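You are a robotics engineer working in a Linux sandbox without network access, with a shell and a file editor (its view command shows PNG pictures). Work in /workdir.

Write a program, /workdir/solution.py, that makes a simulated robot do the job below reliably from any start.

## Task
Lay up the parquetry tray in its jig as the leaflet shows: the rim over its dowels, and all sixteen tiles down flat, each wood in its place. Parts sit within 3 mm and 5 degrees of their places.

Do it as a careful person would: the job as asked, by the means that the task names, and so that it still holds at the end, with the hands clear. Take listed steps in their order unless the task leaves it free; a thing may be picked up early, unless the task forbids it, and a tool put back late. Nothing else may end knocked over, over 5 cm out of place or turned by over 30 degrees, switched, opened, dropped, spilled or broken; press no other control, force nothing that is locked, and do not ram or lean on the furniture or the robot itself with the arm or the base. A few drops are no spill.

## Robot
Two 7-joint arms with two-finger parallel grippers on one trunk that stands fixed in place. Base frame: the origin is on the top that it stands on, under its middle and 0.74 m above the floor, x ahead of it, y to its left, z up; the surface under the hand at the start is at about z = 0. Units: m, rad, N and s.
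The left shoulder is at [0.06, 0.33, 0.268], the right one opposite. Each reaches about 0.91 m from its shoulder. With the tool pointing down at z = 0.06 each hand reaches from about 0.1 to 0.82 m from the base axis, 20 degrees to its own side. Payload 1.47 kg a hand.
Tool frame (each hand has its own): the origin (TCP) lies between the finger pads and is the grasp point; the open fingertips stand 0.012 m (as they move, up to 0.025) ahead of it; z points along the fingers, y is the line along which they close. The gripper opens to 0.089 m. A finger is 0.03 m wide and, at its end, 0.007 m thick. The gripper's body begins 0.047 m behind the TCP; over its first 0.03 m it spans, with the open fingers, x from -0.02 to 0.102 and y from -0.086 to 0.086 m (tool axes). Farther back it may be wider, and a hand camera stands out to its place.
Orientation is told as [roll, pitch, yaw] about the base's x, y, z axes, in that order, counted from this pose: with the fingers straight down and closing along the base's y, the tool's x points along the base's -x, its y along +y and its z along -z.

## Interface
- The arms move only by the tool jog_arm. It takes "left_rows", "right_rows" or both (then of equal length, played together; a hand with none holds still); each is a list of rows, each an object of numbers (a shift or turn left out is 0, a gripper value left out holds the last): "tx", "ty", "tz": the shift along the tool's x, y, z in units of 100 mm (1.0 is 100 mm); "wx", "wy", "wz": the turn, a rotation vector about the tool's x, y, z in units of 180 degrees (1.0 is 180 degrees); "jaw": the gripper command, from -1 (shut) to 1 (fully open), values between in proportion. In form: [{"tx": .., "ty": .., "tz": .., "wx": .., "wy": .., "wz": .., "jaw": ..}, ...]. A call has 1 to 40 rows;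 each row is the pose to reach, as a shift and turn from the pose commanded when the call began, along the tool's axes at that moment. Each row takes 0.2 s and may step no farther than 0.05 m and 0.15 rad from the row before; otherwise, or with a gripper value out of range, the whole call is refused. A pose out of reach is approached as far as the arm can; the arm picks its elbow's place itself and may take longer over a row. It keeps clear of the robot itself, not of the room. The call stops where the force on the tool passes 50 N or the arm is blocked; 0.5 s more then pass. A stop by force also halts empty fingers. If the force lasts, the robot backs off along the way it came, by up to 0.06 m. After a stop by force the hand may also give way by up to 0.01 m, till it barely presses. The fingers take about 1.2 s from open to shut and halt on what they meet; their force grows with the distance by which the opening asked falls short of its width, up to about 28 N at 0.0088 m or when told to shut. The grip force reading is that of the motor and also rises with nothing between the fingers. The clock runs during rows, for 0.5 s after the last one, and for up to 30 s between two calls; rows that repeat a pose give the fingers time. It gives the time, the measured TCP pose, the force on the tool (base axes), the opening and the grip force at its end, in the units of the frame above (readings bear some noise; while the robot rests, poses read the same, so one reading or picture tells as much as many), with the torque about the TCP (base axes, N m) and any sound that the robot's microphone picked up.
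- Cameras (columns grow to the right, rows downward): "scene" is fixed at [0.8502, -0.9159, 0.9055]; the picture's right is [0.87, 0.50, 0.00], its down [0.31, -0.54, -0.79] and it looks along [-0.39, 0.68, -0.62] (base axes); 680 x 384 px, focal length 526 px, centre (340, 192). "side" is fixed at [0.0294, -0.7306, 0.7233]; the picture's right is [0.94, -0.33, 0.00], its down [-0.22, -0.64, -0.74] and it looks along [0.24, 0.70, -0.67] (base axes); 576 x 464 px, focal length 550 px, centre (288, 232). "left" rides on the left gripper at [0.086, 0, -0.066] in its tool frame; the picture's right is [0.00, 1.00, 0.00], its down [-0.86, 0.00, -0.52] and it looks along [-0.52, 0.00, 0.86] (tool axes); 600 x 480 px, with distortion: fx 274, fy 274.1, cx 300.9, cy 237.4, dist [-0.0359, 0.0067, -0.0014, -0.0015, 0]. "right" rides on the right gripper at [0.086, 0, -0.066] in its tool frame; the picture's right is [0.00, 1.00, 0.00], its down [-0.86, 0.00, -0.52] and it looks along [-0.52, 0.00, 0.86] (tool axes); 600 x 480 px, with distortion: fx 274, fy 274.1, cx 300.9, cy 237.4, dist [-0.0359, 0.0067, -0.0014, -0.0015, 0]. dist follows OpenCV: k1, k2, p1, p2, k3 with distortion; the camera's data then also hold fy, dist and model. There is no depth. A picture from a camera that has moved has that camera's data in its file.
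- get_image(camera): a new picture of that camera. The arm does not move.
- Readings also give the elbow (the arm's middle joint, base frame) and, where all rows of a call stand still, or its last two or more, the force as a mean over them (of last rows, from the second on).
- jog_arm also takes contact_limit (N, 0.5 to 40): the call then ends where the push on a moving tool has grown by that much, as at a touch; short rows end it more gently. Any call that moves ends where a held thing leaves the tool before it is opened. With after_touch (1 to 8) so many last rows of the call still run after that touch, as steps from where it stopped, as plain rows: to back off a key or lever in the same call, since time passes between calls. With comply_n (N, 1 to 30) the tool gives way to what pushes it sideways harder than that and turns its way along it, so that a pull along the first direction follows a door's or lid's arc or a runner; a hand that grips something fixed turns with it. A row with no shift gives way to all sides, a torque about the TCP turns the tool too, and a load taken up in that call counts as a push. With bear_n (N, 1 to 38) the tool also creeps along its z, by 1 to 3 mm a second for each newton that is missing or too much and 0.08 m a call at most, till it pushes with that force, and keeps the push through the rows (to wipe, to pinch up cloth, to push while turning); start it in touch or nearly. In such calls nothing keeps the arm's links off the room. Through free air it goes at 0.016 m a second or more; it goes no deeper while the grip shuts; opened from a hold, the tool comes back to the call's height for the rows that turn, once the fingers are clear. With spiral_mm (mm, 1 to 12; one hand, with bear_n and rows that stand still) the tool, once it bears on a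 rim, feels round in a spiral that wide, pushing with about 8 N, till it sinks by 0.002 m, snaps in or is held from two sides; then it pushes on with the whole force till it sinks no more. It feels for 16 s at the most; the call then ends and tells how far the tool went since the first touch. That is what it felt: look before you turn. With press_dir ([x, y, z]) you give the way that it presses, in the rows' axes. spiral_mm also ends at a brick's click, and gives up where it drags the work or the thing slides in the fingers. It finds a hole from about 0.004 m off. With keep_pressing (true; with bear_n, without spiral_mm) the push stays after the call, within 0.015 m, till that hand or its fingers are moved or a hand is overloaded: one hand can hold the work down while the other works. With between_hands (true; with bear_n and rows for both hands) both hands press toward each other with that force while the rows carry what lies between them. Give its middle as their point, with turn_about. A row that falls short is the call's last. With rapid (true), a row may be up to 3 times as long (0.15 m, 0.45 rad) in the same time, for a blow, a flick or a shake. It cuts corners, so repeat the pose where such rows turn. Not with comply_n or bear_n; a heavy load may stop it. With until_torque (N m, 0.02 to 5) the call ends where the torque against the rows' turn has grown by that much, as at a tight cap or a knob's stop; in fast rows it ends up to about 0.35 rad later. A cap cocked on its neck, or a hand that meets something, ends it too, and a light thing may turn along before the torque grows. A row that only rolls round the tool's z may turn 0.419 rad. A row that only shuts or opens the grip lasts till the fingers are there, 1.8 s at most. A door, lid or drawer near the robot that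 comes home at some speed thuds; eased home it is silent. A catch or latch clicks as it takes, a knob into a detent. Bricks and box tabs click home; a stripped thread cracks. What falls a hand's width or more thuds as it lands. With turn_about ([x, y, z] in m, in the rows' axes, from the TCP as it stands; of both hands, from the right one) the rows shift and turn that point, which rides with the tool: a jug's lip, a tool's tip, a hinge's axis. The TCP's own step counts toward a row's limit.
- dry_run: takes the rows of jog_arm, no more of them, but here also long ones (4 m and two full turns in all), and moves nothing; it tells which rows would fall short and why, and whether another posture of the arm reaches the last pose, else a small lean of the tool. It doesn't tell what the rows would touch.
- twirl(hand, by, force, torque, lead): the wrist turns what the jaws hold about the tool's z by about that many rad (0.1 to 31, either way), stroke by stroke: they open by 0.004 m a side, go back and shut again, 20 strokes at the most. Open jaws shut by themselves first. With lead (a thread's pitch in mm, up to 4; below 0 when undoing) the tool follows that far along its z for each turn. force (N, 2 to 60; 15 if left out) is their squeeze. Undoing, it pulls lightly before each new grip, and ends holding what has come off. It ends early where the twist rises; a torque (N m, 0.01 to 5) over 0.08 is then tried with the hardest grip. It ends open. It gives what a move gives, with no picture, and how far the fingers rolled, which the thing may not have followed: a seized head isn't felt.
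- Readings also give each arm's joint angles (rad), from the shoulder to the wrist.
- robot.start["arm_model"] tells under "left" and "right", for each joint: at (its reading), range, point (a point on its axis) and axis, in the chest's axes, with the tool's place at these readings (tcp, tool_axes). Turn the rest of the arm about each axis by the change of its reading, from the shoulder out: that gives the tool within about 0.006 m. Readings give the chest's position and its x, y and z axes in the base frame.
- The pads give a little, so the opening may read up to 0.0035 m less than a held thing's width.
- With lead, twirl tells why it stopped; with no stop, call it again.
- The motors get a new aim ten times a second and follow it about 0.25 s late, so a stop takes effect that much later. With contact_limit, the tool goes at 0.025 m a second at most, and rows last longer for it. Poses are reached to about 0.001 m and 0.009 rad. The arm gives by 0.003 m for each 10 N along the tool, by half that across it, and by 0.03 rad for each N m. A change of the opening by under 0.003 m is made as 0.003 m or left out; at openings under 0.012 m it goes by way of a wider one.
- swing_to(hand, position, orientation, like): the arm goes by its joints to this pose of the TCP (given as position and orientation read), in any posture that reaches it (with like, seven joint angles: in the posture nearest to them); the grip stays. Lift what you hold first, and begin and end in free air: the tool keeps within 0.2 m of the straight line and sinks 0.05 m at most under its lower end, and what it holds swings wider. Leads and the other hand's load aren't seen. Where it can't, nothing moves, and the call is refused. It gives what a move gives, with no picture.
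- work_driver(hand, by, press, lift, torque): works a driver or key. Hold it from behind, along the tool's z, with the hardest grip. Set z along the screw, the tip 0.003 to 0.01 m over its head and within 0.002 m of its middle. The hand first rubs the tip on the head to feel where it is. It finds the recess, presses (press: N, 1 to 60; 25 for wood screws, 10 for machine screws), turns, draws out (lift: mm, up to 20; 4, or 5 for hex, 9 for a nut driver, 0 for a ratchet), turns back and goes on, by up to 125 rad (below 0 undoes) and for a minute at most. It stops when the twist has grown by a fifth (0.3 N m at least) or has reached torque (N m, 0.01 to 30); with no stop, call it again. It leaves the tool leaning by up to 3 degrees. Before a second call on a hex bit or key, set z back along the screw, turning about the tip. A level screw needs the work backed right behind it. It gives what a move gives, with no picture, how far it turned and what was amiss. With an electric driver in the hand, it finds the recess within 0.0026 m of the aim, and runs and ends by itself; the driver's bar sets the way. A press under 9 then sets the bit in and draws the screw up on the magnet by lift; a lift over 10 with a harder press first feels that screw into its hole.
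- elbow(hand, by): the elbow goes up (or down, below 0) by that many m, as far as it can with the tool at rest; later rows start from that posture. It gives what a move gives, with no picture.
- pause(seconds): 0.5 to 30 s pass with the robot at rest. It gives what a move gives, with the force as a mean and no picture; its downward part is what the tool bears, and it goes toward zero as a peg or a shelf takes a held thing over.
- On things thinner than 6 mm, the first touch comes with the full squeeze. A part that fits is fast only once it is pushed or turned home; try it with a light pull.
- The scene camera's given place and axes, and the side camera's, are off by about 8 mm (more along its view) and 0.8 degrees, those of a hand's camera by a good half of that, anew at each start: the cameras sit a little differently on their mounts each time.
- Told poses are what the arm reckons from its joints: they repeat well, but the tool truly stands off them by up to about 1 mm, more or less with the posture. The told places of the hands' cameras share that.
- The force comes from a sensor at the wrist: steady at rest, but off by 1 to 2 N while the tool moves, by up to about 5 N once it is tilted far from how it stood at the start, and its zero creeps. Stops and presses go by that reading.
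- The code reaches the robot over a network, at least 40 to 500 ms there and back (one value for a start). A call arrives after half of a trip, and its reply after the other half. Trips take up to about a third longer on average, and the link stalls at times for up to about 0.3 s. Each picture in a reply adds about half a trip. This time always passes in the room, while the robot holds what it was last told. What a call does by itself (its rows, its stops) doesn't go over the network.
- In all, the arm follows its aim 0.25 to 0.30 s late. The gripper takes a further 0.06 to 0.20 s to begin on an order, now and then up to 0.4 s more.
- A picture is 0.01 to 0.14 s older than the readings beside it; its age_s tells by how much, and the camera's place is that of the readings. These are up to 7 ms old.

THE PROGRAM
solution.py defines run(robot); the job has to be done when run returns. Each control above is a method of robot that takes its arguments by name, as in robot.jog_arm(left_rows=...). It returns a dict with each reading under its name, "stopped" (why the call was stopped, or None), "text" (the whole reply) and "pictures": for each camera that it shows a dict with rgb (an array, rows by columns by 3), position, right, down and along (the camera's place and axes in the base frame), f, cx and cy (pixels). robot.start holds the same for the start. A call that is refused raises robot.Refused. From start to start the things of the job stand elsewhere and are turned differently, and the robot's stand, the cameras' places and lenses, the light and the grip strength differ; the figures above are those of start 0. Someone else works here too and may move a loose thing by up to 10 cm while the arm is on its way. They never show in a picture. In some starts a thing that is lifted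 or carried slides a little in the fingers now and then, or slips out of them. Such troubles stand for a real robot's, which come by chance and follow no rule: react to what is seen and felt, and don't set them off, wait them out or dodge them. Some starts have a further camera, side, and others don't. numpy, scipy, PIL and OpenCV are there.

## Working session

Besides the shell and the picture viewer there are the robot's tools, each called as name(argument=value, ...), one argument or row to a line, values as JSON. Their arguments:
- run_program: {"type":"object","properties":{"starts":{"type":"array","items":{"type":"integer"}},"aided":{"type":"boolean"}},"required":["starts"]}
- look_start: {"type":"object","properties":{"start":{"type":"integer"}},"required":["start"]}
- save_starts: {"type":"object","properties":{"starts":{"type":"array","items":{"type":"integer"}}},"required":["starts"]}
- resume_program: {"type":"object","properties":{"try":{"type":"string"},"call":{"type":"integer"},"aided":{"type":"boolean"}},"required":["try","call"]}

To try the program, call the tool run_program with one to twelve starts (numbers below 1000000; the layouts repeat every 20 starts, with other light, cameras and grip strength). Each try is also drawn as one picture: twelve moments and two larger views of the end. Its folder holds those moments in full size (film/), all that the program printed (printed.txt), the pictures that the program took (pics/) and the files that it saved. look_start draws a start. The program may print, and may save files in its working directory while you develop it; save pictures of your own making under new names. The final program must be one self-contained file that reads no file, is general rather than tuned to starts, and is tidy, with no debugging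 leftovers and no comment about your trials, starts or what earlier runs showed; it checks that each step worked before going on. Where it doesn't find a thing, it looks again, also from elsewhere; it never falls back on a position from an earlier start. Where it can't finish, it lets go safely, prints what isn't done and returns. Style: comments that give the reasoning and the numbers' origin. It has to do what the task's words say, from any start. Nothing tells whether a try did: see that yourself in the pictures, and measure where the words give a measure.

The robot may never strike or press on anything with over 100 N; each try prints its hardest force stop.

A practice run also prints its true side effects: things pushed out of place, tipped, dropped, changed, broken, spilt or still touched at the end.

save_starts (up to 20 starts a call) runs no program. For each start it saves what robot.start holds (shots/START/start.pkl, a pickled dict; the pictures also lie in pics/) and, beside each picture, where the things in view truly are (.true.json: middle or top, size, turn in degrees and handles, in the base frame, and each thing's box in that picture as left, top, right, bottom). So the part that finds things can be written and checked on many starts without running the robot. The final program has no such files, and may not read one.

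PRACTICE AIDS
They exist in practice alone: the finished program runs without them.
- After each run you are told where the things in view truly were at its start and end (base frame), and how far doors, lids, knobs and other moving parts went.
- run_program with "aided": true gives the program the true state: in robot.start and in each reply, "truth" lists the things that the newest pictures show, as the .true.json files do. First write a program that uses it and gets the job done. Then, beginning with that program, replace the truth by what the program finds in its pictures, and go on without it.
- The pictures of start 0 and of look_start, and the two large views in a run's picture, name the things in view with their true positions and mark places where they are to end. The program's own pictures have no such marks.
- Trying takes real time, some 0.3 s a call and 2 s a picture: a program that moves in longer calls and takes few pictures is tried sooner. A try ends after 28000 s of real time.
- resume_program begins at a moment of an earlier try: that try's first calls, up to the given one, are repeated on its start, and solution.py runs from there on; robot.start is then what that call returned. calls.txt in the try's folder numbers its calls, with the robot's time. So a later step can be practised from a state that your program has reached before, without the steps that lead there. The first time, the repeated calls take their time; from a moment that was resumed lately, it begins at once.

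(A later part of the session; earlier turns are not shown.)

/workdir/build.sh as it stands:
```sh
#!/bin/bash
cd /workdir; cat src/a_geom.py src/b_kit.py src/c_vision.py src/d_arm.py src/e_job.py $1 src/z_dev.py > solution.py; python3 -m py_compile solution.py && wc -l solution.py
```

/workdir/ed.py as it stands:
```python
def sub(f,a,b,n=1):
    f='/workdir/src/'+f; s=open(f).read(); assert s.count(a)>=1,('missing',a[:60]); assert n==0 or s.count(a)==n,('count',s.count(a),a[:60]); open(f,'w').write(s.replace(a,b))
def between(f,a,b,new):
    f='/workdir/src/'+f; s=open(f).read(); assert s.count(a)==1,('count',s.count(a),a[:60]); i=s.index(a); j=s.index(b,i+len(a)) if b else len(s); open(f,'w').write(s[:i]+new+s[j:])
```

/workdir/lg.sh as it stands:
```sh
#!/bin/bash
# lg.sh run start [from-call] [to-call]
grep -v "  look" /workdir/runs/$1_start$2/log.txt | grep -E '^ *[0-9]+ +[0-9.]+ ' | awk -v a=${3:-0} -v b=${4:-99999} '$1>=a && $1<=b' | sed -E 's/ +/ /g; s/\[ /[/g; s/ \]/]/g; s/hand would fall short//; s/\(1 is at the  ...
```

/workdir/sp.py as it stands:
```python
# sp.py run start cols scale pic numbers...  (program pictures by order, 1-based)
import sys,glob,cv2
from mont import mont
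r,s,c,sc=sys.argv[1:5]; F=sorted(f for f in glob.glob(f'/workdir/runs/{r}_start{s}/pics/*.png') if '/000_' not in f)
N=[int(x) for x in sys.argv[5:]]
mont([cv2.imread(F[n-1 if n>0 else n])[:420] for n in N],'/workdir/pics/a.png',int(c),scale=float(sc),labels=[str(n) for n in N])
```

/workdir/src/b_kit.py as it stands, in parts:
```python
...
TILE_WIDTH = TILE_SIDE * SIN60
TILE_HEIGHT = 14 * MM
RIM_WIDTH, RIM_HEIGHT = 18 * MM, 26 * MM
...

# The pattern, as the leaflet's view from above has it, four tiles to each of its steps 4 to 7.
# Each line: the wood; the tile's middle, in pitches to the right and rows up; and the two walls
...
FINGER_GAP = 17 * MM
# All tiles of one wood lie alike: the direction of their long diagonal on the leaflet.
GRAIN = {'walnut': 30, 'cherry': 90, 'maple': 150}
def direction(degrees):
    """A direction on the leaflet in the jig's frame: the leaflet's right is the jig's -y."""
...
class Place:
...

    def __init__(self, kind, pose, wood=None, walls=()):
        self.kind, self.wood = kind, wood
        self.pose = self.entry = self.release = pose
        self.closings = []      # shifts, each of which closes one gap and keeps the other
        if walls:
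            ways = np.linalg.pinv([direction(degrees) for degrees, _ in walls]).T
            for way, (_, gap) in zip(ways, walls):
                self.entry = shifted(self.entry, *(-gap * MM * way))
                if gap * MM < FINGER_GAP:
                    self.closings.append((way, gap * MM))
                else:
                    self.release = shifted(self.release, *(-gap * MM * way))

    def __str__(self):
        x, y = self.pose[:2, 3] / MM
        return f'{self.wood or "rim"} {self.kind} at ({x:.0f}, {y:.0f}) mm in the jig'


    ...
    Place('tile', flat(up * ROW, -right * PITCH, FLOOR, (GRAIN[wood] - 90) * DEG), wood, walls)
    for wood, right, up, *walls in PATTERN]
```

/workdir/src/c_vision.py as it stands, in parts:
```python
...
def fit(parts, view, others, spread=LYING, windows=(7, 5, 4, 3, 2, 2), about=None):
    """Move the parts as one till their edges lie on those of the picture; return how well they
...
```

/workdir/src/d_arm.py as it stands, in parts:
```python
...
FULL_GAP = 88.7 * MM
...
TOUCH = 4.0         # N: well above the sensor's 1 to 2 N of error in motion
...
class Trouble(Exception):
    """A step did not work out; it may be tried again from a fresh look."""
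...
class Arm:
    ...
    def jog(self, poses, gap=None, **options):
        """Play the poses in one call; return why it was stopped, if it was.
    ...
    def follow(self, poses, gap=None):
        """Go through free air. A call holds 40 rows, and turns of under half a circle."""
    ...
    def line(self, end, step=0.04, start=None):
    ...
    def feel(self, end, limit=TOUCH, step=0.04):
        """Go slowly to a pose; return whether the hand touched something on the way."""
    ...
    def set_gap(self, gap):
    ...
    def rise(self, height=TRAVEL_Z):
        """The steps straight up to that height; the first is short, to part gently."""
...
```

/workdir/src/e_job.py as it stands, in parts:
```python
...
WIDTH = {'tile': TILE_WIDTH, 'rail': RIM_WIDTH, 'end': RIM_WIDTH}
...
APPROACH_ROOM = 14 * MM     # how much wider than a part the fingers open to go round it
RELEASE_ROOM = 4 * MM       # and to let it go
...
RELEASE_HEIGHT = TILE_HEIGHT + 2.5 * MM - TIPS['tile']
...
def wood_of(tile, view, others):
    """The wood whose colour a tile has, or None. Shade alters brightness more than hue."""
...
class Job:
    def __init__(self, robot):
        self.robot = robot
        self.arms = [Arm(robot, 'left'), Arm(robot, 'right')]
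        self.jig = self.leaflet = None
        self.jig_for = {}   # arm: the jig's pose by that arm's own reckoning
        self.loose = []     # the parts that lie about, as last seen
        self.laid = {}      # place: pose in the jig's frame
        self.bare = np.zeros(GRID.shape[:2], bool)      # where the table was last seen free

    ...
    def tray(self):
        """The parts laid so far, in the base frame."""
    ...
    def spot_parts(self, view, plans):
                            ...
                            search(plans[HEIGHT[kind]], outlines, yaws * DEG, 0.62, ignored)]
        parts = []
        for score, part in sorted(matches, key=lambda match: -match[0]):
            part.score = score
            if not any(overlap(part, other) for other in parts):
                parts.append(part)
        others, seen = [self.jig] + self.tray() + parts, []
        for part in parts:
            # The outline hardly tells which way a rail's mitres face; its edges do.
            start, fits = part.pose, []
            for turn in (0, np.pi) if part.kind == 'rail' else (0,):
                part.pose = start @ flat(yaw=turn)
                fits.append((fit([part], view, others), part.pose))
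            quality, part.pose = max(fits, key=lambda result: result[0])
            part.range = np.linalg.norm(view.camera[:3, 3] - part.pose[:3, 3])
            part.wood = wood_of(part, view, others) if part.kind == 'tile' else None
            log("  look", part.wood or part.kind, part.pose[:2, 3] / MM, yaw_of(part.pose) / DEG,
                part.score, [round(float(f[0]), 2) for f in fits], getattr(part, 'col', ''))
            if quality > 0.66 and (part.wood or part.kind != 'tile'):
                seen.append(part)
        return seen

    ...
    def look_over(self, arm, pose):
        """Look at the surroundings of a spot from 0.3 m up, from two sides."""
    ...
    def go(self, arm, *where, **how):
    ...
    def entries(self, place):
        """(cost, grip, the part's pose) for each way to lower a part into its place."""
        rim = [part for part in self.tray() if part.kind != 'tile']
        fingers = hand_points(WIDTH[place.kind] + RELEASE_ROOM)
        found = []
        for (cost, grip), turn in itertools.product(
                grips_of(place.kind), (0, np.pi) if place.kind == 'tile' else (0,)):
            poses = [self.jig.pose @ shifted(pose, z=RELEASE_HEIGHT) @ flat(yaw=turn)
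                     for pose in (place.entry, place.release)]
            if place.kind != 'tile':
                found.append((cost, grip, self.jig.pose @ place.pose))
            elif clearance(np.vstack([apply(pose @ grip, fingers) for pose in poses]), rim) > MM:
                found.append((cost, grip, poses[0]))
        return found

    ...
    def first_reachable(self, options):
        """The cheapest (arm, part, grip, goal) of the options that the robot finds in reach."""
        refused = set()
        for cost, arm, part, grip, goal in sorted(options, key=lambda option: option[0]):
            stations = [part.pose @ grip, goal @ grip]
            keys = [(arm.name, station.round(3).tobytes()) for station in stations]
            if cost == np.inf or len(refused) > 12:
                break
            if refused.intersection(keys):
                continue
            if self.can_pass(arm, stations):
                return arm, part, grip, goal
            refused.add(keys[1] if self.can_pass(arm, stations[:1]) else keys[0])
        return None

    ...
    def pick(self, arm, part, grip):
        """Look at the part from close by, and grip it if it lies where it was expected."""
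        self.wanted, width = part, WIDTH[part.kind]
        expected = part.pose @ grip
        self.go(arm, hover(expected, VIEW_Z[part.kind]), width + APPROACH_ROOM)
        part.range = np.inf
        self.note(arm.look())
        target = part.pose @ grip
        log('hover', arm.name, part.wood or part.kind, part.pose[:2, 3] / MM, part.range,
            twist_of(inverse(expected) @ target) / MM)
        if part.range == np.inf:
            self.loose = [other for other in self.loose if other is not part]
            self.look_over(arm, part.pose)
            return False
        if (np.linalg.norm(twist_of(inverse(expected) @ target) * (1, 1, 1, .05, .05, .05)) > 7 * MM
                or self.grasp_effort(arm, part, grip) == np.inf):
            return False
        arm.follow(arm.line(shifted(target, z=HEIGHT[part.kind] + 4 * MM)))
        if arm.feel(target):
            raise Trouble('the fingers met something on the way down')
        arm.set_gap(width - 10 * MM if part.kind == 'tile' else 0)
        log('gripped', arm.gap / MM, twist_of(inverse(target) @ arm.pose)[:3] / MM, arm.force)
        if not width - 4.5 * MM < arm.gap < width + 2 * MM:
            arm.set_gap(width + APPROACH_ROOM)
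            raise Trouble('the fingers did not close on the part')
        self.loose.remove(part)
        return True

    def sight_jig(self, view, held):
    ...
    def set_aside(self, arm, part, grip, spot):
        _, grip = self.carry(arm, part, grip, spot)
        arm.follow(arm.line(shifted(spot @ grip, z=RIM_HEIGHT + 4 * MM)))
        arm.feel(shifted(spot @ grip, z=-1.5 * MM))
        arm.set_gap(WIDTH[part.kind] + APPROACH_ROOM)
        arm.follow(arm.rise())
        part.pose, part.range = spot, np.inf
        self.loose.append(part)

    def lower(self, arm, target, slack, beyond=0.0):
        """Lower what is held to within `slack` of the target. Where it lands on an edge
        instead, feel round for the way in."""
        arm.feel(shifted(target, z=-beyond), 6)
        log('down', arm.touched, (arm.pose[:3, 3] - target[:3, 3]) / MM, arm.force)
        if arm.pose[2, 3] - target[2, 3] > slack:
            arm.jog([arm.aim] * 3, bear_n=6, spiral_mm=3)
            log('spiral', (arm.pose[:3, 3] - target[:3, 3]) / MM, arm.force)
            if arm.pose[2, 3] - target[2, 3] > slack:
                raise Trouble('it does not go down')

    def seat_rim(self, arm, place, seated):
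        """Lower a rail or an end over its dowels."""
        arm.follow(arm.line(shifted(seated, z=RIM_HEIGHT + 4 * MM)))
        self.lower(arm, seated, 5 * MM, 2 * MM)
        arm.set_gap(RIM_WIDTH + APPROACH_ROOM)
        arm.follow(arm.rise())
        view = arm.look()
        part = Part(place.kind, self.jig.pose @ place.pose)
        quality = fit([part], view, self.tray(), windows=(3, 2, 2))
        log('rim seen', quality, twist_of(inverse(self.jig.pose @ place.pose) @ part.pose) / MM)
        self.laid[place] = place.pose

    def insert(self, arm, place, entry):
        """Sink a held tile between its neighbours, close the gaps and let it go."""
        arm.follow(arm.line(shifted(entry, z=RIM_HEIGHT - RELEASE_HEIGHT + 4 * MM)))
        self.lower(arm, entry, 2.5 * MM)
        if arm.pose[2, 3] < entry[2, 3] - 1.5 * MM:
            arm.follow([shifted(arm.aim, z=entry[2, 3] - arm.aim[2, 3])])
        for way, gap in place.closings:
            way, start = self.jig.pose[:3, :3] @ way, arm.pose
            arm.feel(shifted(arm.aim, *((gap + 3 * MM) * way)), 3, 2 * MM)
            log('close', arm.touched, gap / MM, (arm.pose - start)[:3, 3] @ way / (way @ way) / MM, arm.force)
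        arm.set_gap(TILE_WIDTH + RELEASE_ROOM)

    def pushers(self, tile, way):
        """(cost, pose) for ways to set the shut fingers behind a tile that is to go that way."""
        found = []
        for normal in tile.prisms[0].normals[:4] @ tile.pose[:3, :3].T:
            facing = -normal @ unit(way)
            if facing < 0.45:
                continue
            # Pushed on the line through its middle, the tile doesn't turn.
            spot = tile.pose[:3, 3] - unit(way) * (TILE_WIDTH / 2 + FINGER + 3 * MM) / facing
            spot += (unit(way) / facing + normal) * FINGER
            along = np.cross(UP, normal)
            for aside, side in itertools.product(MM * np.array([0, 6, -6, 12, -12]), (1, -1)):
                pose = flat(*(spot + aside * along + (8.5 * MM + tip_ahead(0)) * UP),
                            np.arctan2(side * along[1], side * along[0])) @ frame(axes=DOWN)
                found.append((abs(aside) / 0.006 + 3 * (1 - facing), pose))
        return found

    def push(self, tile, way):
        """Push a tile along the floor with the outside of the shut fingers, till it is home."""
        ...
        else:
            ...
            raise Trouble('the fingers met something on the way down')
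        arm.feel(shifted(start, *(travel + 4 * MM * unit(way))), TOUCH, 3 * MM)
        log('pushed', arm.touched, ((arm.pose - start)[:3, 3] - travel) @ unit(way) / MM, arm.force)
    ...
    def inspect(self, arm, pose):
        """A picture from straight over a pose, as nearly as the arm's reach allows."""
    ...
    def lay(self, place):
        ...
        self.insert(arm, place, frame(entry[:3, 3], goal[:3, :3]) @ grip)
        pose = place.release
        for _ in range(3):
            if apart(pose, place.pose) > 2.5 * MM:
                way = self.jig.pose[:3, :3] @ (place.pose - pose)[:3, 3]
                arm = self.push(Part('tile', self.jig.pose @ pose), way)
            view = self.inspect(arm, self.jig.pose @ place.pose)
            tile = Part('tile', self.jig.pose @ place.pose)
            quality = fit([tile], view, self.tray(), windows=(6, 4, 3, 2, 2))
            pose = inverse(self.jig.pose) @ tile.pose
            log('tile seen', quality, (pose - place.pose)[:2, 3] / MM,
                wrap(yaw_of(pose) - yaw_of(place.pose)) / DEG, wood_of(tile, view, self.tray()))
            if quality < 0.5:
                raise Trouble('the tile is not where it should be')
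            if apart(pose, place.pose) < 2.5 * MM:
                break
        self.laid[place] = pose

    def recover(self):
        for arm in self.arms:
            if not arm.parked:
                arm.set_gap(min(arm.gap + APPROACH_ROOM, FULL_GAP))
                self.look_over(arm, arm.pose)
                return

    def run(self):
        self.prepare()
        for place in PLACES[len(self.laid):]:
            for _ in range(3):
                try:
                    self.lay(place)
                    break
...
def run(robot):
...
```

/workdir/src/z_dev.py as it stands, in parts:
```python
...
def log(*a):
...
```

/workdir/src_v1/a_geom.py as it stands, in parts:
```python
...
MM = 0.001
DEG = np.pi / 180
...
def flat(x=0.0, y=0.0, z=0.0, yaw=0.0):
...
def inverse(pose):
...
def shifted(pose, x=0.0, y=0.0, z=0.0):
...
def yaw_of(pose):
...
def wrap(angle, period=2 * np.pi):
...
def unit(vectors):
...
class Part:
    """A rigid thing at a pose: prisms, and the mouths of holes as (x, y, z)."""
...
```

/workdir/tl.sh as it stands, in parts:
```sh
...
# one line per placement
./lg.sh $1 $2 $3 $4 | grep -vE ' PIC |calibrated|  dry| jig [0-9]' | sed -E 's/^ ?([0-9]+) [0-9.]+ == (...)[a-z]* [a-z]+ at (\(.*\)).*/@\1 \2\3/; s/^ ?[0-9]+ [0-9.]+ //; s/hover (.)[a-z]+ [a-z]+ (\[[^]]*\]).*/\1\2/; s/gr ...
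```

```bash
cd /workdir; sed -i "s/ PIC |calibrated|  dry|/ PIC |calibrated| dry |/" tl.sh; ./tl.sh 012 4 123 146 | cut -c1-400; ./tl.sh 012 2 180 196 | cut -c1-400; for s in 0 1 2 3 4 5; do ./tl.sh 012 $s | sed -n 2,5p | cut -c1-200; done; grep -c . /dev/null; grep -h 'STOPPED' runs/012_*/log.txt | cut -c12-120 | sort | uniq -c; ./lg.sh 012 4 123 146 | grep PIC | tail -3
```

```text
S 1.00 [-1.78 0.23] 0.45 maple
123 wal(22, 88) r[551.14 -281.84] h0.91 0.76 0.06 0.18 h0.91 0.3 0.3 14.03 dF0.24 cT3:3.03 cF3:4.36 S 0.87 [-2.95 0.76] 0.27 walnut TROUBLE there is no room to push the tile
S 0.97 [-1.24 -0.38] 0.77 maple
180 wal(22, 88) r[297.29 -214.69] h1.00 -0.26 0.05 -0.02 h0.96 -0.72 0.67 -6.61 dF-0.35 cT3:4.68 cT3:3.09
33 rim(96, 0) l[474.98 179.76] l[475.08 180.08] l[475.27 180.12] h0.98 0.39 -0.11 -0.83 h1.00 0.54 -0.41 -2.53 dT25.01 spiral [0.2 -0.43 -0.89] [0.6 0.4 4.8] S 0.99 [-0.54 0.02 0. 0. -0. -11.37]
56 rim(-96, 0) l[485.7 -10.06] h0.89 0.2 -0.12 -0.37 h1.00 0.44 -0.76 -1.93 dT0.36 S 0.91 [-0.16 -0.42 0. 0. 0. -1.55]
69 rim(0, 146) l[396.47 610.71] h0.78 -0.34 -0. -0.15 h0.95 -0.02 -0.14 -19.53 dT0.54 S 0.90 [1.09 -0.43 -0. -0. 0. -11.04]
82 rim(0, -146) r[337.63 -405.76] h0.93 0.06 0.04 -0.11 h1.00 0.25 0.06 -14.85 dT25.16 spiral [-0.25 -0.05 -1.04] [1.3 -1.3 2.4] S 0.94 [-0.39 -0.52 -0. 0. 0. -7.53]
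33 rim(96, 0) l[482.21 93.17] l[482.21 94.49] l[482.39 92.89] h0.97 1.28 -0.12 -0.38 h0.98 1.44 -0.51 1.2 dT0.42 S 0.94 [-0.69 0.69 0. 0. -0. -3.91]
55 rim(-96, 0) l[482.63 -94.53] h0.95 -0.18 -0.07 -0.74 h0.97 -0.1 -0.17 -2.74 dT0.17 S 0.94 [0.34 -0.38 0. 0. 0. 2.94]
68 rim(0, 146) l[291.99 484.26] h0.68 -1.38 -0.07 -0.11 h0.95 -0.37 -0.94 -7.86 dT0.64 S 0.90 [0.33 -0.25 -0. -0. -0. -8.18]
81 rim(0, -146) r[269.26 -517.71] h0.81 -1.16 -0.1 -0.05 h0.98 -0.51 -0.82 -12.9 dT0.51 S 0.92 [-0.03 0.32 -0. -0. -0. -9.66]
33 rim(96, 0) l[465.97 93.41] l[465.97 93.41] l[466.26 93.78] l[466.48 93.8] l[466.21 93.42] l[466.16 93.84] l[465.99 92.53] h0.75 0.52 -0.1 0.31 h0.97 0.83 -1.14 -1.35 dT0.54 S 0.88 [0.56 -0.22 0. 0.
90 rim(-96, 0) l[489.85 -97.06] h0.95 1.04 -0.14 -0.25 h0.98 1.26 -0.64 1.2 dT0.13 S 0.96 [-0.53 0.33 0. 0. 0. -0.98]
103 rim(0, 146) l[264.91 499.81] h0.71 0.16 -0.04 -0.18 h0.95 0.85 -1.57 -18.13 dT0.68 S 0.86 [0.45 0.64 -0. -0. -0. -1.11]
116 rim(0, -146) r[318.64 -525.22] h0.82 -0.12 -0.03 0. h0.98 0.24 -0.25 -17.53 dT0.45 S 0.98 [0.24 1. -0. 0. -0. 0.58]
33 rim(96, 0) r[485.68 -209.91] h0.96 0.28 -0.09 -0.08 h0.99 0.52 -0.59 2.67 dT-0.01 S 0.90 [0.68 0.09 0. 0. 0. 3.11]
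50 rim(-96, 0) r[491.29 -15.36] h0.97 -0.09 -0.09 -0.45 h0.97 0.12 -0.51 0.17 dT-0.11 S 0.93 [-0.32 0.07 -0. 0. 0. -2.71]
63 rim(0, 146) r[305.35 -618.73] h0.97 -0.19 -0.15 -0.33 h0.97 -0.04 -0.41 -5.36 dT20.84 STOP it sank and bears agai spiral [0.4 0.1 -0.26] [0.6 -0.2 1.] S 0.89 [0.22 0.29 -0. -0. -0. 6.5]
78 rim(0, -146) l[338.68 425.54] h0.90 -0.06 -0.07 0.69 h0.90 -0.2 -0.06 5.22 dT24.87 STOP it sank and bears agai spiral [-0.4 0.25 0.57] [-0.2 0.5 0.7] S 0.87 [0.17 0.53 -0. 0. -0. -0.09]
32 rim(96, 0) l[487.15 107.34] h1.00 0.06 -0. -0.32 h1.00 0.06 0.03 -2.6 dT0.2 S 0.94 [-0.16 -0.51 -0. 0. 0. 2.34]
45 rim(-96, 0) l[476.88 -95.21] h0.98 -1.41 0.16 -0.39 h0.98 -1.5 0.63 -3.2 dT0.54 S 0.92 [1.14 -0.77 0. 0. 0. -2.44]
58 rim(0, 146) l[232.19 488.28] h0.97 0.33 0.04 -0.18 h0.97 0.42 0.12 -12.62 dT0.15 S 0.84 [-0.53 -0.05 -0. -0. 0. 3.17]
71 rim(0, -146) r[229.02 -506.92] h0.70 -1. -0.05 0.07 h1.00 -1.73 -0.29 55.4 dT25.68 STOP it sank and bears agai spiral [-0.88 -1.45 0.08] [0.8 0.3 0.1] S 0.94 [0.44 -0.42 0. 0. -0. -2.89]
32 rim(96, 0) l[483.28 -2.2] h1.00 0.6 -0.06 -0.88 h1.00 0.74 -0.33 -5.2 dT0.06 S 0.81 [-0.43 -0.36 -0. -0. 0. 5.8]
46 rim(-96, 0) r[479.91 -197.96] h0.76 0.85 -0.14 0.51 h0.95 1.01 -0.79 -2.05 dT0.29 S 0.89 [0.86 0.29 0. -0. -0. 1.6]
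62 rim(0, 146) r[313.65 -597.77] h0.86 -0.57 0.02 -0.04 h0.86 -0.59 0.05 0.51 dT0.67 S 0.86 [-0.28 0.21 0. -0. 0. -0.84]
76 rim(0, -146) l[336.37 383.62] h0.85 0.2 0.02 0.03 h0.90 0.17 0.11 -0.14 dT26.37 STOP it sank and bears agai spiral [-1.39 0.29 0.37] [-0.1 -0.5 1.2] S 1.00 [0.2 -0.75 -0. -0. 0. -0.15]
0
      3  STOPPED stopped in row 3 (left hand): it sank and bears again, or is held from two sides; the commanded pose
      3  STOPPED stopped in row 3 (right hand): it sank and bears again, or is held from two sides; the commanded pos
 135 245.8 PIC 32
 142 254.8 PIC 33
 145 260.0 PIC 34
```

```bash
cd /workdir; grep -E 'look rail|hover|PIC' runs/012_start2/log.txt | head -34 | cut -c1-140 | tail -26; python3 sp.py 012 2 3 0.7 13 14 15
```

```text
  23   43.2 PIC 9
  29   61.4 PIC 10
  31   65.1 PIC 11
  33   68.7 PIC 12
  33   68.7   look rail [467.93  84.89] -85.55 0.79 [0.53, 0.57] 
  33   68.7   look rail [466.5   94.11] -86.56 0.82 [0.91, 1.0] 
  33   68.7   look rail [489.74 -98.21] -92.71 0.75 [0.47, 0.69] 
  33   68.7   look rail [489.7 -98.3] -92.19 0.76 [0.78, 1.0] 
  33   68.7   look rail [466.69  85.15] -86.55 0.65 [0.66, 0.67] 
  36   81.8 PIC 13
  36   81.8   look rail [465.97  93.41] -86.56 0.87 [0.84, 1.0] 
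  36   81.8   look rail [489.28 -98.3 ] -92.29 0.80 [0.73, 0.88] 
  36   81.8 hover left rail [465.97  93.41] 0.25 [ 8.29 -0.23  0.    0.    0.    0.01]
  39   83.8 PIC 14
  39   83.8   look rail [465.77 101.44] -86.60 0.84 [0.52, 0.53] 
  39   83.8   look rail [489.4  -98.45] -92.29 0.76 [0.73, 0.9] 
  39   83.8 hover left rail [465.97  93.41] inf [0. 0. 0. 0. 0. 0.]
  42   91.2 PIC 15
  42   91.2   look rail [466.26  93.78] -86.74 0.82 [0.88, 1.0] 
  44   96.3 PIC 16
  44   96.3   look rail [465.97  93.96] -86.31 0.84 [0.88, 0.99] 
  44   96.3   look rail [489.97 -97.66] -92.24 0.81 [0.71, 0.85] 
  47  100.4 PIC 17
  47  100.4   look rail [465.66 102.28] -86.47 0.84 [0.53, 0.55] 
  47  100.4   look rail [489.56 -97.23] -92.20 0.74 [0.51, 0.9] 
  47  100.4 hover left rail [466.26  93.78] inf [0. 0. 0. 0. 0. 0.]
```

View /workdir/pics/a.png

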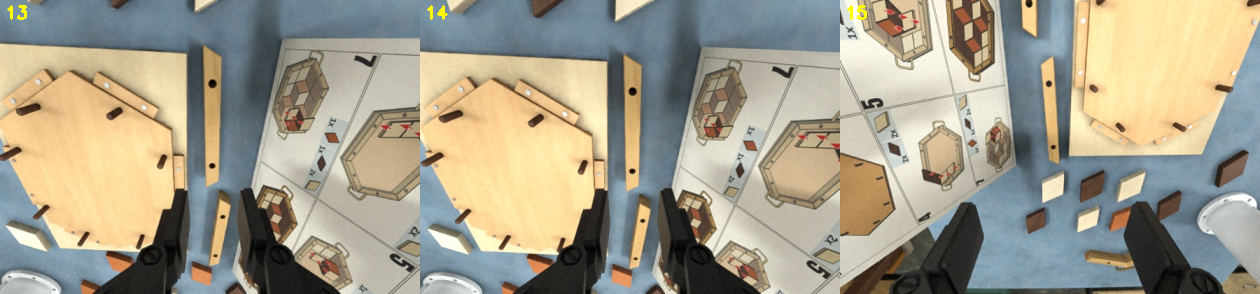

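```bash
cd /workdir; python3 - <<'E'
from ed import sub,between
between('b_kit.py',"# The pattern, as the leaflet's view","# All tiles of one wood","""# How a tile keeps off a wall while it is lowered, and by how much:
OPEN = 'open', 3 * MM           # clear of the arm's errors
WIDE = 'open', 7 * MM           # farther, where a tip would else graze a third wall
GUIDE = 'guide', 3 * MM         # the rim, felt for first, since a tile stands opposite
CORNERED = 'finger', 17 * MM    # the rim, with a finger between; the tile is pushed home after
ENCLOSED = 'open', 0.0          # there are tiles on both sides

# The pattern, as the leaflet's view from above has it, four tiles to each of its steps 4 to 7.
# Each line: the wood; the tile's middle, in pitches to the right and rows up; and the two walls
# that it is pressed home against, by the direction toward them (degrees on the leaflet, 0 to
# the right and 90 up). Pressing each tile home gathers all the play for the last ones.
PATTERN = [
    ('maple', -1.25, -1.5, {270: OPEN, 210: CORNERED}),
    ('maple', -1.75, -0.5, {270: OPEN, 210: WIDE}),
    ('walnut', -1.75, 0.5, {150: OPEN, 270: OPEN}),
    ('walnut', -1.25, 1.5, {90: GUIDE, 150: CORNERED}),
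    ('maple', -0.25, -1.5, {270: OPEN, 210: OPEN}),
    ('cherry', -1, 0, {150: OPEN, 210: WIDE}),
    ('walnut', -0.25, -0.5, {270: OPEN, 150: OPEN}),
    ('maple', -0.25, 0.5, {270: OPEN, 210: WIDE}),
    ('walnut', -0.25, 1.5, {90: GUIDE, 150: OPEN}),
    ('cherry', 0.5, 1, {210: OPEN, 150: WIDE}),
    ('cherry', 0.5, -1, {150: OPEN, 210: WIDE}),
    ('walnut', 1.25, -1.5, {330: GUIDE, 270: CORNERED}),
    ('maple', 1.25, 1.5, {30: GUIDE, 90: CORNERED}),
    ('cherry', 2, 0, {330: CORNERED, 30: CORNERED}),
    ('maple', 1.25, -0.5, {270: ENCLOSED, 30: ENCLOSED}),
    ('walnut', 1.25, 0.5, {}),
]
""")
between('b_kit.py',"    def __init__(self, kind, pose, wood=None, walls=()):","    def __str__",'''    def __init__(self, kind, pose, wood=None, walls=()):
        self.kind, self.wood = kind, wood
        self.pose = self.entry = self.release = pose
        self.walls = np.reshape([direction(degrees) for degrees in walls], (-1, 3))
        self.gaps = []      # (kind, width, the shift that closes it by one and keeps the other)
        for degrees, way in zip(walls, np.linalg.pinv(self.walls).T):
            how, gap = walls[degrees]
            self.gaps.append((how, gap, way))
            self.entry = shifted(self.entry, *(-gap * way))
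            if how == 'finger':
                self.release = shifted(self.release, *(-gap * way))

''')
sub('b_kit.py',"for wood, right, up, *walls in PATTERN]","for wood, right, up, walls in PATTERN]")
between('e_job.py',"            # The outline hardly tells","            part.range = np","""            # The outline hardly tells which way a rail's mitres face, nor just where it ends
            # if another lies in line with it; its edges do.
            starts = [flat(along * MM, yaw=turn) for along in (0, 8, -8, 16, -16)
                      for turn in (0, np.pi)] if part.kind == 'rail' else [flat()]
            fits = []
            for part.pose in [part.pose @ start for start in starts]:
                fits.append((fit([part], view, others), part.pose))
            quality, part.pose = max(fits, key=lambda result: result[0])
""")
sub('e_job.py',"[round(float(f[0]), 2) for f in fits]","quality")
sub('e_job.py',"if quality > 0.66 and","if quality > 0.72 and")
sub('e_job.py',"""            poses = [self.jig.pose @ shifted(pose, z=RELEASE_HEIGHT) @ flat(yaw=turn)
                     for pose in (place.entry, place.release)]""","""            poses = [self.jig.pose @ shifted(pose, z=RELEASE_HEIGHT) @ flat(yaw=turn)
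                     for pose in (place.entry, place.release)]""")
between('e_job.py',"    def lower(","    def seat_rim(",'''    def lower(self, arm, target, slack, beyond=0.0):
        """Lower what is held to within `slack` of the target. Where it lands on an edge
        instead, feel round for the way in."""
        arm.feel(shifted(target, z=-beyond), 6)
        log('down', arm.touched, (arm.pose[:3, 3] - target[:3, 3]) / MM, arm.force)
        for _ in range(3):
            height = arm.pose[2, 3] - target[2, 3]
            if height < slack:
                return
            arm.jog([arm.aim] * 3, bear_n=6, spiral_mm=3)
            log('spiral', (arm.pose[:3, 3] - target[:3, 3]) / MM, arm.force)
            if arm.pose[2, 3] - target[2, 3] > max(height - 2 * MM, slack):
                break
        raise Trouble('it does not go down')

''')
between('e_job.py',"    def insert(","    def pushers(",'''    def close_gap(self, arm, gap, way):
        """Move the held tile up to a wall. The play of the rim and of the tiles laid so far
        adds up to 2 mm, and the arm gives by 1 mm before it feels the wall."""
        way, start = self.jig.pose[:3, :3] @ way, arm.pose
        arm.feel(shifted(arm.aim, *((gap + 3.5 * MM) * way)), 3, 2 * MM)
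        log('close', arm.touched, gap / MM, (arm.pose - start)[:3, 3] @ way / (way @ way) / MM, arm.force)
        if not arm.touched:
            arm.follow([shifted(arm.aim, *(-1 * MM * way))])
        return way

    def insert(self, arm, place, entry):
        """Sink a held tile between its neighbours, close the gaps and let it go."""
        arm.follow(arm.line(shifted(entry, z=RIM_HEIGHT - RELEASE_HEIGHT + 4 * MM)))
        for how, gap, way in place.gaps:
            if how == 'guide':
                if arm.feel(shifted(entry, z=TILE_HEIGHT - RELEASE_HEIGHT + 4 * MM)):
                    raise Trouble('the tile met the rim')
                way = self.close_gap(arm, gap, way)
                arm.follow([shifted(arm.aim, *(-0.7 * MM * way))])
                entry = shifted(arm.aim, z=entry[2, 3] - arm.aim[2, 3])
        self.lower(arm, entry, 2.5 * MM)
        if arm.pose[2, 3] < entry[2, 3] - 1.5 * MM:
            arm.follow([shifted(arm.aim, z=1.5 * MM)])
        for how, gap, way in place.gaps:
            if how == 'open':
                self.close_gap(arm, gap, way)
        arm.set_gap(TILE_WIDTH + RELEASE_ROOM)
        self.held = None

''')
sub('e_job.py',"arm.feel(shifted(start, *(travel + 4 * MM * unit(way))), TOUCH, 3 * MM)","arm.feel(shifted(start, *(travel + 6 * MM * unit(way))), TOUCH, 3 * MM)")
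sub('e_job.py',"""        self.loose.remove(part)
        return True""","""        self.loose.remove(part)
        self.held = arm, part, grip, part.pose
        return True""")
sub('e_job.py',"""        arm.set_gap(WIDTH[part.kind] + APPROACH_ROOM)
        arm.follow(arm.rise())
        part.pose, part.range""","""        arm.set_gap(WIDTH[part.kind] + APPROACH_ROOM)
        self.held = None
        arm.follow(arm.rise())
        part.pose, part.range""")
sub('e_job.py',"""        arm.set_gap(RIM_WIDTH + APPROACH_ROOM)
""","""        arm.set_gap(RIM_WIDTH + APPROACH_ROOM)
        self.held = None
""")
sub('e_job.py',"self.jig = self.leaflet = None","self.jig = self.leaflet = self.held = None")
between('e_job.py',"        pose = place.release\n","    def run(self):",'''        pose = place.release
        for _ in range(3):
            if any(place.walls @ (place.pose - pose)[:3, 3] > 2 * MM):
                way = self.jig.pose[:3, :3] @ (place.pose - pose)[:3, 3]
                arm = self.push(Part('tile', self.jig.pose @ pose), way)
            view = self.inspect(arm, self.jig.pose @ place.pose)
            tile = Part('tile', self.jig.pose @ place.pose)
            quality = fit([tile], view, self.tray(), windows=(6, 4, 3, 2, 2))
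            pose = inverse(self.jig.pose) @ tile.pose
            log('tile seen', quality, (pose - place.pose)[:2, 3] / MM,
                wrap(yaw_of(pose) - yaw_of(place.pose)) / DEG, wood_of(tile, view, self.tray()))
            if quality < 0.5:
                raise Trouble('the tile is not where it should be')
            if all(place.walls @ (place.pose - pose)[:3, 3] < 2 * MM):
                break
        self.laid[place] = place.pose

    def recover(self):
        if self.held:
            arm, part = self.held[:2]
            if abs(arm.gap - WIDTH[part.kind]) < 4 * MM:
                return self.set_aside(*self.held)
        self.held = None
        for arm in self.arms:
            if not arm.parked:
                arm.set_gap(min(arm.gap + APPROACH_ROOM, FULL_GAP))
                self.look_over(arm, arm.pose)
                return

''')
sub('e_job.py',"""            for _ in range(3):
                try:""","""            for _ in range(2):
                try:""")
sub('e_job.py',"""        refused = set()
        for cost, arm""","""        refused = set()
        for cost, arm""")
E
./build.sh; python3 t1.py | sed 's/np.float64//g' | awk '{print $1,$10,$NF}' | paste -sd' '
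```

```text
1372 solution.py
rim 10 0.] rim 10 0.] rim 4 0.] rim 4 0.] maple 4 -19.6] maple 4 0.] walnut 4 0.] walnut 4 -19.6] maple 4 0.] cherry 24 0.] walnut 24 0.] maple 24 0.] walnut 4 0.] cherry 24 0.] cherry 24 0.] walnut 4 -9.8] maple 4 -9.8] cherry 16 19.6] maple 24 0.] walnut 24 0.]
```

run_program(
  starts=[1,3,5,7,8,9],
)

```text
start 1: the program ran to its end; ended at 473 s after 392 calls; force stops 0; side effects: none; picture: runs/013_start1/film.png
truly, at the start (base frame, m): rim rail middle [0.482, 0.094, 0.013], turned -77.0 degrees; rim end middle [0.272, -0.492, 0.013], turned -97.0 degrees; rim rail middle [0.483, -0.094, 0.013], turned -80.0 degrees; rim end middle [0.293, 0.459, 0.013], turned 92.0 degrees; maple tile middle [0.465, 0.242, 0.007], turned -121.0 degrees; maple tile middle [0.383, -0.23, 0.007], turned -69.0 degrees; maple tile middle [0.386, 0.334, 0.007], turned -120.0 degrees; maple tile middle [0.217, -0.226, 0.007], turned -83.0 degrees; maple tile middle [0.307, 0.242, 0.007], turned -120.0 degrees; maple tile middle [0.386, -0.334, 0.007], turned -57.0 degrees; walnut tile middle [0.145, 0.236, 0.007], turned -139.0 degrees; walnut tile middle [0.549, 0.262, 0.007], turned -119.0 degrees; walnut tile middle [0.214, 0.337, 0.007], turned -115.0 degrees; walnut tile middle [0.307, -0.334, 0.007], turned -62.0 degrees; walnut tile middle [0.544, -0.342, 0.007], turned -42.0 degrees; walnut tile middle [0.387, 0.242, 0.007], turned -114.0 degrees
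truly, at the end (base frame, m): rim rail middle [0.407, 0.0, 0.032], turned 90.0 degrees; rim end middle [0.311, -0.12, 0.032], turned -90.0 degrees; rim rail middle [0.214, 0.0, 0.032], turned -90.0 degrees; rim end middle [0.31, 0.121, 0.032], turned 90.0 degrees; maple tile middle [0.512, 0.31, 0.007], turned -121.0 degrees; maple tile middle [0.245, 0.062, 0.026], turned -120.0 degrees; maple tile middle [0.332, 0.014, 0.026], turned -120.0 degrees; maple tile middle [0.217, -0.226, 0.007], turned -83.0 degrees; maple tile middle [0.245, 0.013, 0.026], turned -120.0 degrees; maple tile middle [0.289, 0.088, 0.026], turned 60.0 degrees; walnut tile middle [0.145, 0.236, 0.007], turned -139.0 degrees; walnut tile middle [0.549, 0.262, 0.007], turned -119.0 degrees; walnut tile middle [0.214, 0.337, 0.007], turned -115.0 degrees; walnut tile middle [0.288, 0.014, 0.026], turned -60.0 degrees; walnut tile middle [0.332, 0.089, 0.026], turned 120.0 degrees; walnut tile middle [0.375, 0.015, 0.026], turned -60.0 degrees

start 3: the program ran to its end; ended at 483 s after 282 calls; force stops 0; side effects: none; picture: runs/013_start3/film.png
truly, at the start (base frame, m): rim rail middle [0.491, -0.015, 0.013], turned -85.0 degrees; rim end middle [0.31, -0.594, 0.013], turned -99.0 degrees; rim rail middle [0.486, -0.21, 0.013], turned -90.0 degrees; rim end middle [0.347, 0.401, 0.013], turned 109.0 degrees; maple tile middle [0.48, 0.137, 0.007], turned -99.0 degrees; maple tile middle [0.386, -0.342, 0.007], turned -61.0 degrees; maple tile middle [0.386, 0.234, 0.007], turned -120.0 degrees; maple tile middle [0.163, -0.327, 0.007], turned -87.0 degrees; maple tile middle [0.313, 0.127, 0.007], turned -109.0 degrees; maple tile middle [0.385, -0.439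, 0.007], turned -62.0 degrees; walnut tile middle [0.121, 0.124, 0.007], turned -94.0 degrees; walnut tile middle [0.508, 0.246, 0.007], turned -117.0 degrees; walnut tile middle [0.16, 0.247, 0.007], turned -106.0 degrees; walnut tile middle [0.312, -0.464, 0.007], turned -73.0 degrees; walnut tile middle [0.54, -0.41, 0.007], turned -80.0 degrees; walnut tile middle [0.386, 0.142, 0.007], turned -119.0 degrees
truly, at the end (base frame, m): rim rail middle [0.214, -0.1, 0.032], turned -90.0 degrees; rim end middle [0.31, 0.021, 0.032], turned 90.0 degrees; rim rail middle [0.407, -0.1, 0.032], turned 90.0 degrees; rim end middle [0.31, -0.221, 0.032], turned -90.0 degrees; maple tile middle [0.289, -0.011, 0.026], turned -120.0 degrees; maple tile middle [0.386, -0.342, 0.007], turned -61.0 degrees; maple tile middle [0.245, -0.038, 0.026], turned 60.0 degrees; maple tile middle [0.163, -0.327, 0.007], turned -87.0 degrees; maple tile middle [0.245, -0.087, 0.026], turned 60.0 degrees; maple tile middle [0.33, -0.086, 0.026], turned 60.0 degrees; walnut tile middle [0.287, -0.085, 0.026], turned -60.0 degrees; walnut tile middle [0.332, -0.011, 0.026], turned 120.0 degrees; walnut tile middle [0.16, 0.247, 0.007], turned -106.0 degrees; walnut tile middle [0.312, -0.464, 0.007], turned -73.0 degrees; walnut tile middle [0.374, -0.092, 0.026], turned -59.0 degrees; walnut tile middle [0.376, -0.036, 0.026], turned -60.0 degrees

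start 5: the program ran to its end; ended at 529 s after 351 calls; force stops 0; side effects: none; picture: runs/013_start5/film.png
truly, at the start (base frame, m): rim rail middle [0.484, -0.001, 0.013], turned -96.0 degrees; rim end middle [0.321, -0.573, 0.013], turned -107.0 degrees; rim rail middle [0.479, -0.198, 0.013], turned -76.0 degrees; rim end middle [0.338, 0.358, 0.013], turned 93.0 degrees; maple tile middle [0.465, 0.142, 0.007], turned -121.0 degrees; maple tile middle [0.386, -0.342, 0.007], turned -61.0 degrees; maple tile middle [0.386, 0.234, 0.007], turned -120.0 degrees; maple tile middle [0.179, -0.336, 0.007], turned -47.0 degrees; maple tile middle [0.312, 0.117, 0.007], turned -106.0 degrees; maple tile middle [0.386, -0.434, 0.007], turned -57.0 degrees; walnut tile middle [0.137, 0.083, 0.007], turned -126.0 degrees; walnut tile middle [0.465, 0.234, 0.007], turned -119.0 degrees; walnut tile middle [0.16, 0.246, 0.007], turned -116.0 degrees; walnut tile middle [0.307, -0.434, 0.007], turned -62.0 degrees; walnut tile middle [0.576, -0.383, 0.007], turned -44.0 degrees; walnut tile middle [0.386, 0.142, 0.007], turned -119.0 degrees
truly, at the end (base frame, m): rim rail middle [0.406, -0.1, 0.032], turned 90.0 degrees; rim end middle [0.31, 0.021, 0.032], turned 90.0 degrees; rim rail middle [0.214, -0.1, 0.032], turned -90.0 degrees; rim end middle [0.31, -0.221, 0.032], turned -90.0 degrees; maple tile middle [0.245, -0.037, 0.026], turned 60.0 degrees; maple tile middle [0.376, -0.163, 0.026], turned 60.0 degrees; maple tile middle [0.245, -0.087, 0.026], turned 60.0 degrees; maple tile middle [0.179, -0.336, 0.007], turned -47.0 degrees; maple tile middle [0.288, -0.012, 0.026], turned -120.0 degrees; maple tile middle [0.332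, -0.086, 0.026], turned 60.0 degrees; walnut tile middle [0.289, -0.086, 0.026], turned -60.0 degrees; walnut tile middle [0.332, -0.012, 0.026], turned 120.0 degrees; walnut tile middle [0.16, 0.246, 0.007], turned -116.0 degrees; walnut tile middle [0.245, -0.163, 0.026], turned 120.0 degrees; walnut tile middle [0.376, -0.086, 0.026], turned -60.0 degrees; walnut tile middle [0.375, -0.037, 0.026], turned -60.0 degrees

start 7: the program ran to its end; ended at 126 s after 65 calls; force stops 0; side effects: none; picture: runs/013_start7/film.png
truly, at the start (base frame, m): rim rail middle [0.465, 0.08, 0.013], turned -93.0 degrees; rim end middle [0.381, -0.459, 0.013], turned -90.0 degrees; rim rail middle [0.486, -0.11, 0.013], turned -90.0 degrees; rim end middle [0.335, 0.466, 0.013], turned 84.0 degrees; maple tile middle [0.465, 0.242, 0.007], turned -121.0 degrees; maple tile middle [0.386, -0.242, 0.007], turned -61.0 degrees; maple tile middle [0.379, 0.339, 0.007], turned -102.0 degrees; maple tile middle [0.124, -0.215, 0.007], turned -54.0 degrees; maple tile middle [0.307, 0.242, 0.007], turned -120.0 degrees; maple tile middle [0.386, -0.334, 0.007], turned -57.0 degrees; walnut tile middle [0.158, 0.219, 0.007], turned -126.0 degrees; walnut tile middle [0.551, 0.266, 0.007], turned -112.0 degrees; walnut tile middle [0.2, 0.336, 0.007], turned -113.0 degrees; walnut tile middle [0.307, -0.334, 0.007], turned -62.0 degrees; walnut tile middle [0.46, -0.35, 0.007], turned -95.0 degrees; walnut tile middle [0.386, 0.242, 0.007], turned -119.0 degrees
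truly, at the end (base frame, m): rim rail middle [0.406, -0.001, 0.032], turned 90.0 degrees; rim end middle [0.381, -0.459, 0.013], turned -90.0 degrees; rim rail middle [0.455, -0.092, 0.009], turned -94.0 degrees; rim end middle [0.335, 0.466, 0.013], turned 84.0 degrees; maple tile middle [0.465, 0.242, 0.007], turned -121.0 degrees; maple tile middle [0.386, -0.242, 0.007], turned -61.0 degrees; maple tile middle [0.379, 0.339, 0.007], turned -102.0 degrees; maple tile middle [0.124, -0.215, 0.007], turned -54.0 degrees; maple tile middle [0.307, 0.242, 0.007], turned -120.0 degrees; maple tile middle [0.386, -0.334, 0.007], turned -57.0 degrees; walnut tile middle [0.158, 0.219, 0.007], turned -126.0 degrees; walnut tile middle [0.551, 0.266, 0.007], turned -112.0 degrees; walnut tile middle [0.2, 0.336, 0.007], turned -113.0 degrees; walnut tile middle [0.307, -0.334, 0.007], turned -62.0 degrees; walnut tile middle [0.46, -0.35, 0.007], turned -95.0 degrees; walnut tile middle [0.386, 0.242, 0.007], turned -119.0 degrees

start 8: the program ran to its end; ended at 589 s after 296 calls; force stops 0; side effects: none; picture: runs/013_start8/film.png
truly, at the start (base frame, m): rim rail middle [0.476, -0.003, 0.013], turned -92.0 degrees; rim end middle [0.238, -0.566, 0.013], turned -84.0 degrees; rim rail middle [0.481, -0.207, 0.013], turned -89.0 degrees; rim end middle [0.294, 0.356, 0.013], turned 83.0 degrees; maple tile middle [0.465, 0.142, 0.007], turned -121.0 degrees; maple tile middle [0.386, -0.342, 0.007], turned -61.0 degrees; maple tile middle [0.386, 0.234, 0.007], turned -120.0 degrees; maple tile middle [0.194, -0.34, 0.007], turned -70.0 degrees; maple tile middle [0.307, 0.129, 0.007], turned -112.0 degrees; maple tile middle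 [0.386, -0.434, 0.007], turned -57.0 degrees; walnut tile middle [0.184, 0.111, 0.007], turned -141.0 degrees; walnut tile middle [0.484, 0.248, 0.007], turned -120.0 degrees; walnut tile middle [0.156, 0.229, 0.007], turned -116.0 degrees; walnut tile middle [0.307, -0.434, 0.007], turned -62.0 degrees; walnut tile middle [0.475, -0.449, 0.007], turned -53.0 degrees; walnut tile middle [0.386, 0.142, 0.007], turned -119.0 degrees
truly, at the end (base frame, m): rim rail middle [0.406, -0.1, 0.032], turned 90.0 degrees; rim end middle [0.31, 0.021, 0.032], turned 90.0 degrees; rim rail middle [0.214, -0.1, 0.032], turned -90.0 degrees; rim end middle [0.31, -0.22, 0.032], turned -90.0 degrees; maple tile middle [0.245, -0.037, 0.026], turned 60.0 degrees; maple tile middle [0.386, -0.342, 0.007], turned -61.0 degrees; maple tile middle [0.244, -0.087, 0.026], turned 60.0 degrees; maple tile middle [0.194, -0.34, 0.007], turned -70.0 degrees; maple tile middle [0.287, -0.012, 0.026], turned -120.0 degrees; maple tile middle [0.33, -0.086, 0.026], turned 60.0 degrees; walnut tile middle [0.287, -0.087, 0.026], turned -60.0 degrees; walnut tile middle [0.332, -0.011, 0.026], turned 120.0 degrees; walnut tile middle [0.156, 0.229, 0.007], turned -116.0 degrees; walnut tile middle [0.307, -0.434, 0.007], turned -62.0 degrees; walnut tile middle [0.373, -0.086, 0.026], turned -60.0 degrees; walnut tile middle [0.376, -0.036, 0.026], turned -60.0 degrees

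start 9: the program ran to its end; ended at 137 s after 65 calls; force stops 0; side effects: none; picture: runs/013_start9/film.png
truly, at the start (base frame, m): rim rail middle [0.459, 0.107, 0.013], turned -90.0 degrees; rim end middle [0.22, -0.493, 0.013], turned -83.0 degrees; rim rail middle [0.529, -0.117, 0.013], turned -92.0 degrees; rim end middle [0.422, 0.475, 0.013], turned 94.0 degrees; maple tile middle [0.465, 0.242, 0.007], turned -121.0 degrees; maple tile middle [0.386, -0.242, 0.007], turned -61.0 degrees; maple tile middle [0.386, 0.334, 0.007], turned -120.0 degrees; maple tile middle [0.179, -0.249, 0.007], turned -25.0 degrees; maple tile middle [0.316, 0.216, 0.007], turned -102.0 degrees; maple tile middle [0.387, -0.346, 0.007], turned -61.0 degrees; walnut tile middle [0.118, 0.131, 0.007], turned -121.0 degrees; walnut tile middle [0.511, 0.358, 0.007], turned -100.0 degrees; walnut tile middle [0.165, 0.278, 0.007], turned -104.0 degrees; walnut tile middle [0.307, -0.334, 0.007], turned -62.0 degrees; walnut tile middle [0.466, -0.365, 0.007], turned -77.0 degrees; walnut tile middle [0.386, 0.242, 0.007], turned -119.0 degrees
truly, at the end (base frame, m): rim rail middle [0.406, 0.0, 0.032], turned 90.0 degrees; rim end middle [0.22, -0.493, 0.013], turned -83.0 degrees; rim rail middle [0.529, -0.117, 0.013], turned -92.0 degrees; rim end middle [0.422, 0.475, 0.013], turned 94.0 degrees; maple tile middle [0.465, 0.242, 0.007], turned -121.0 degrees; maple tile middle [0.386, -0.242, 0.007], turned -61.0 degrees; maple tile middle [0.386, 0.334, 0.007], turned -120.0 degrees; maple tile middle [0.179, -0.249, 0.007], turned -25.0 degrees; maple tile middle [0.316, 0.216, 0.007], turned -102.0 degrees; maple tile middle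 [0.387, -0.346, 0.007], turned -61.0 degrees; walnut tile middle [0.118, 0.131, 0.007], turned -121.0 degrees; walnut tile middle [0.511, 0.358, 0.007], turned -100.0 degrees; walnut tile middle [0.165, 0.278, 0.007], turned -104.0 degrees; walnut tile middle [0.307, -0.334, 0.007], turned -62.0 degrees; walnut tile middle [0.466, -0.365, 0.007], turned -77.0 degrees; walnut tile middle [0.386, 0.242, 0.007], turned -119.0 degrees
```

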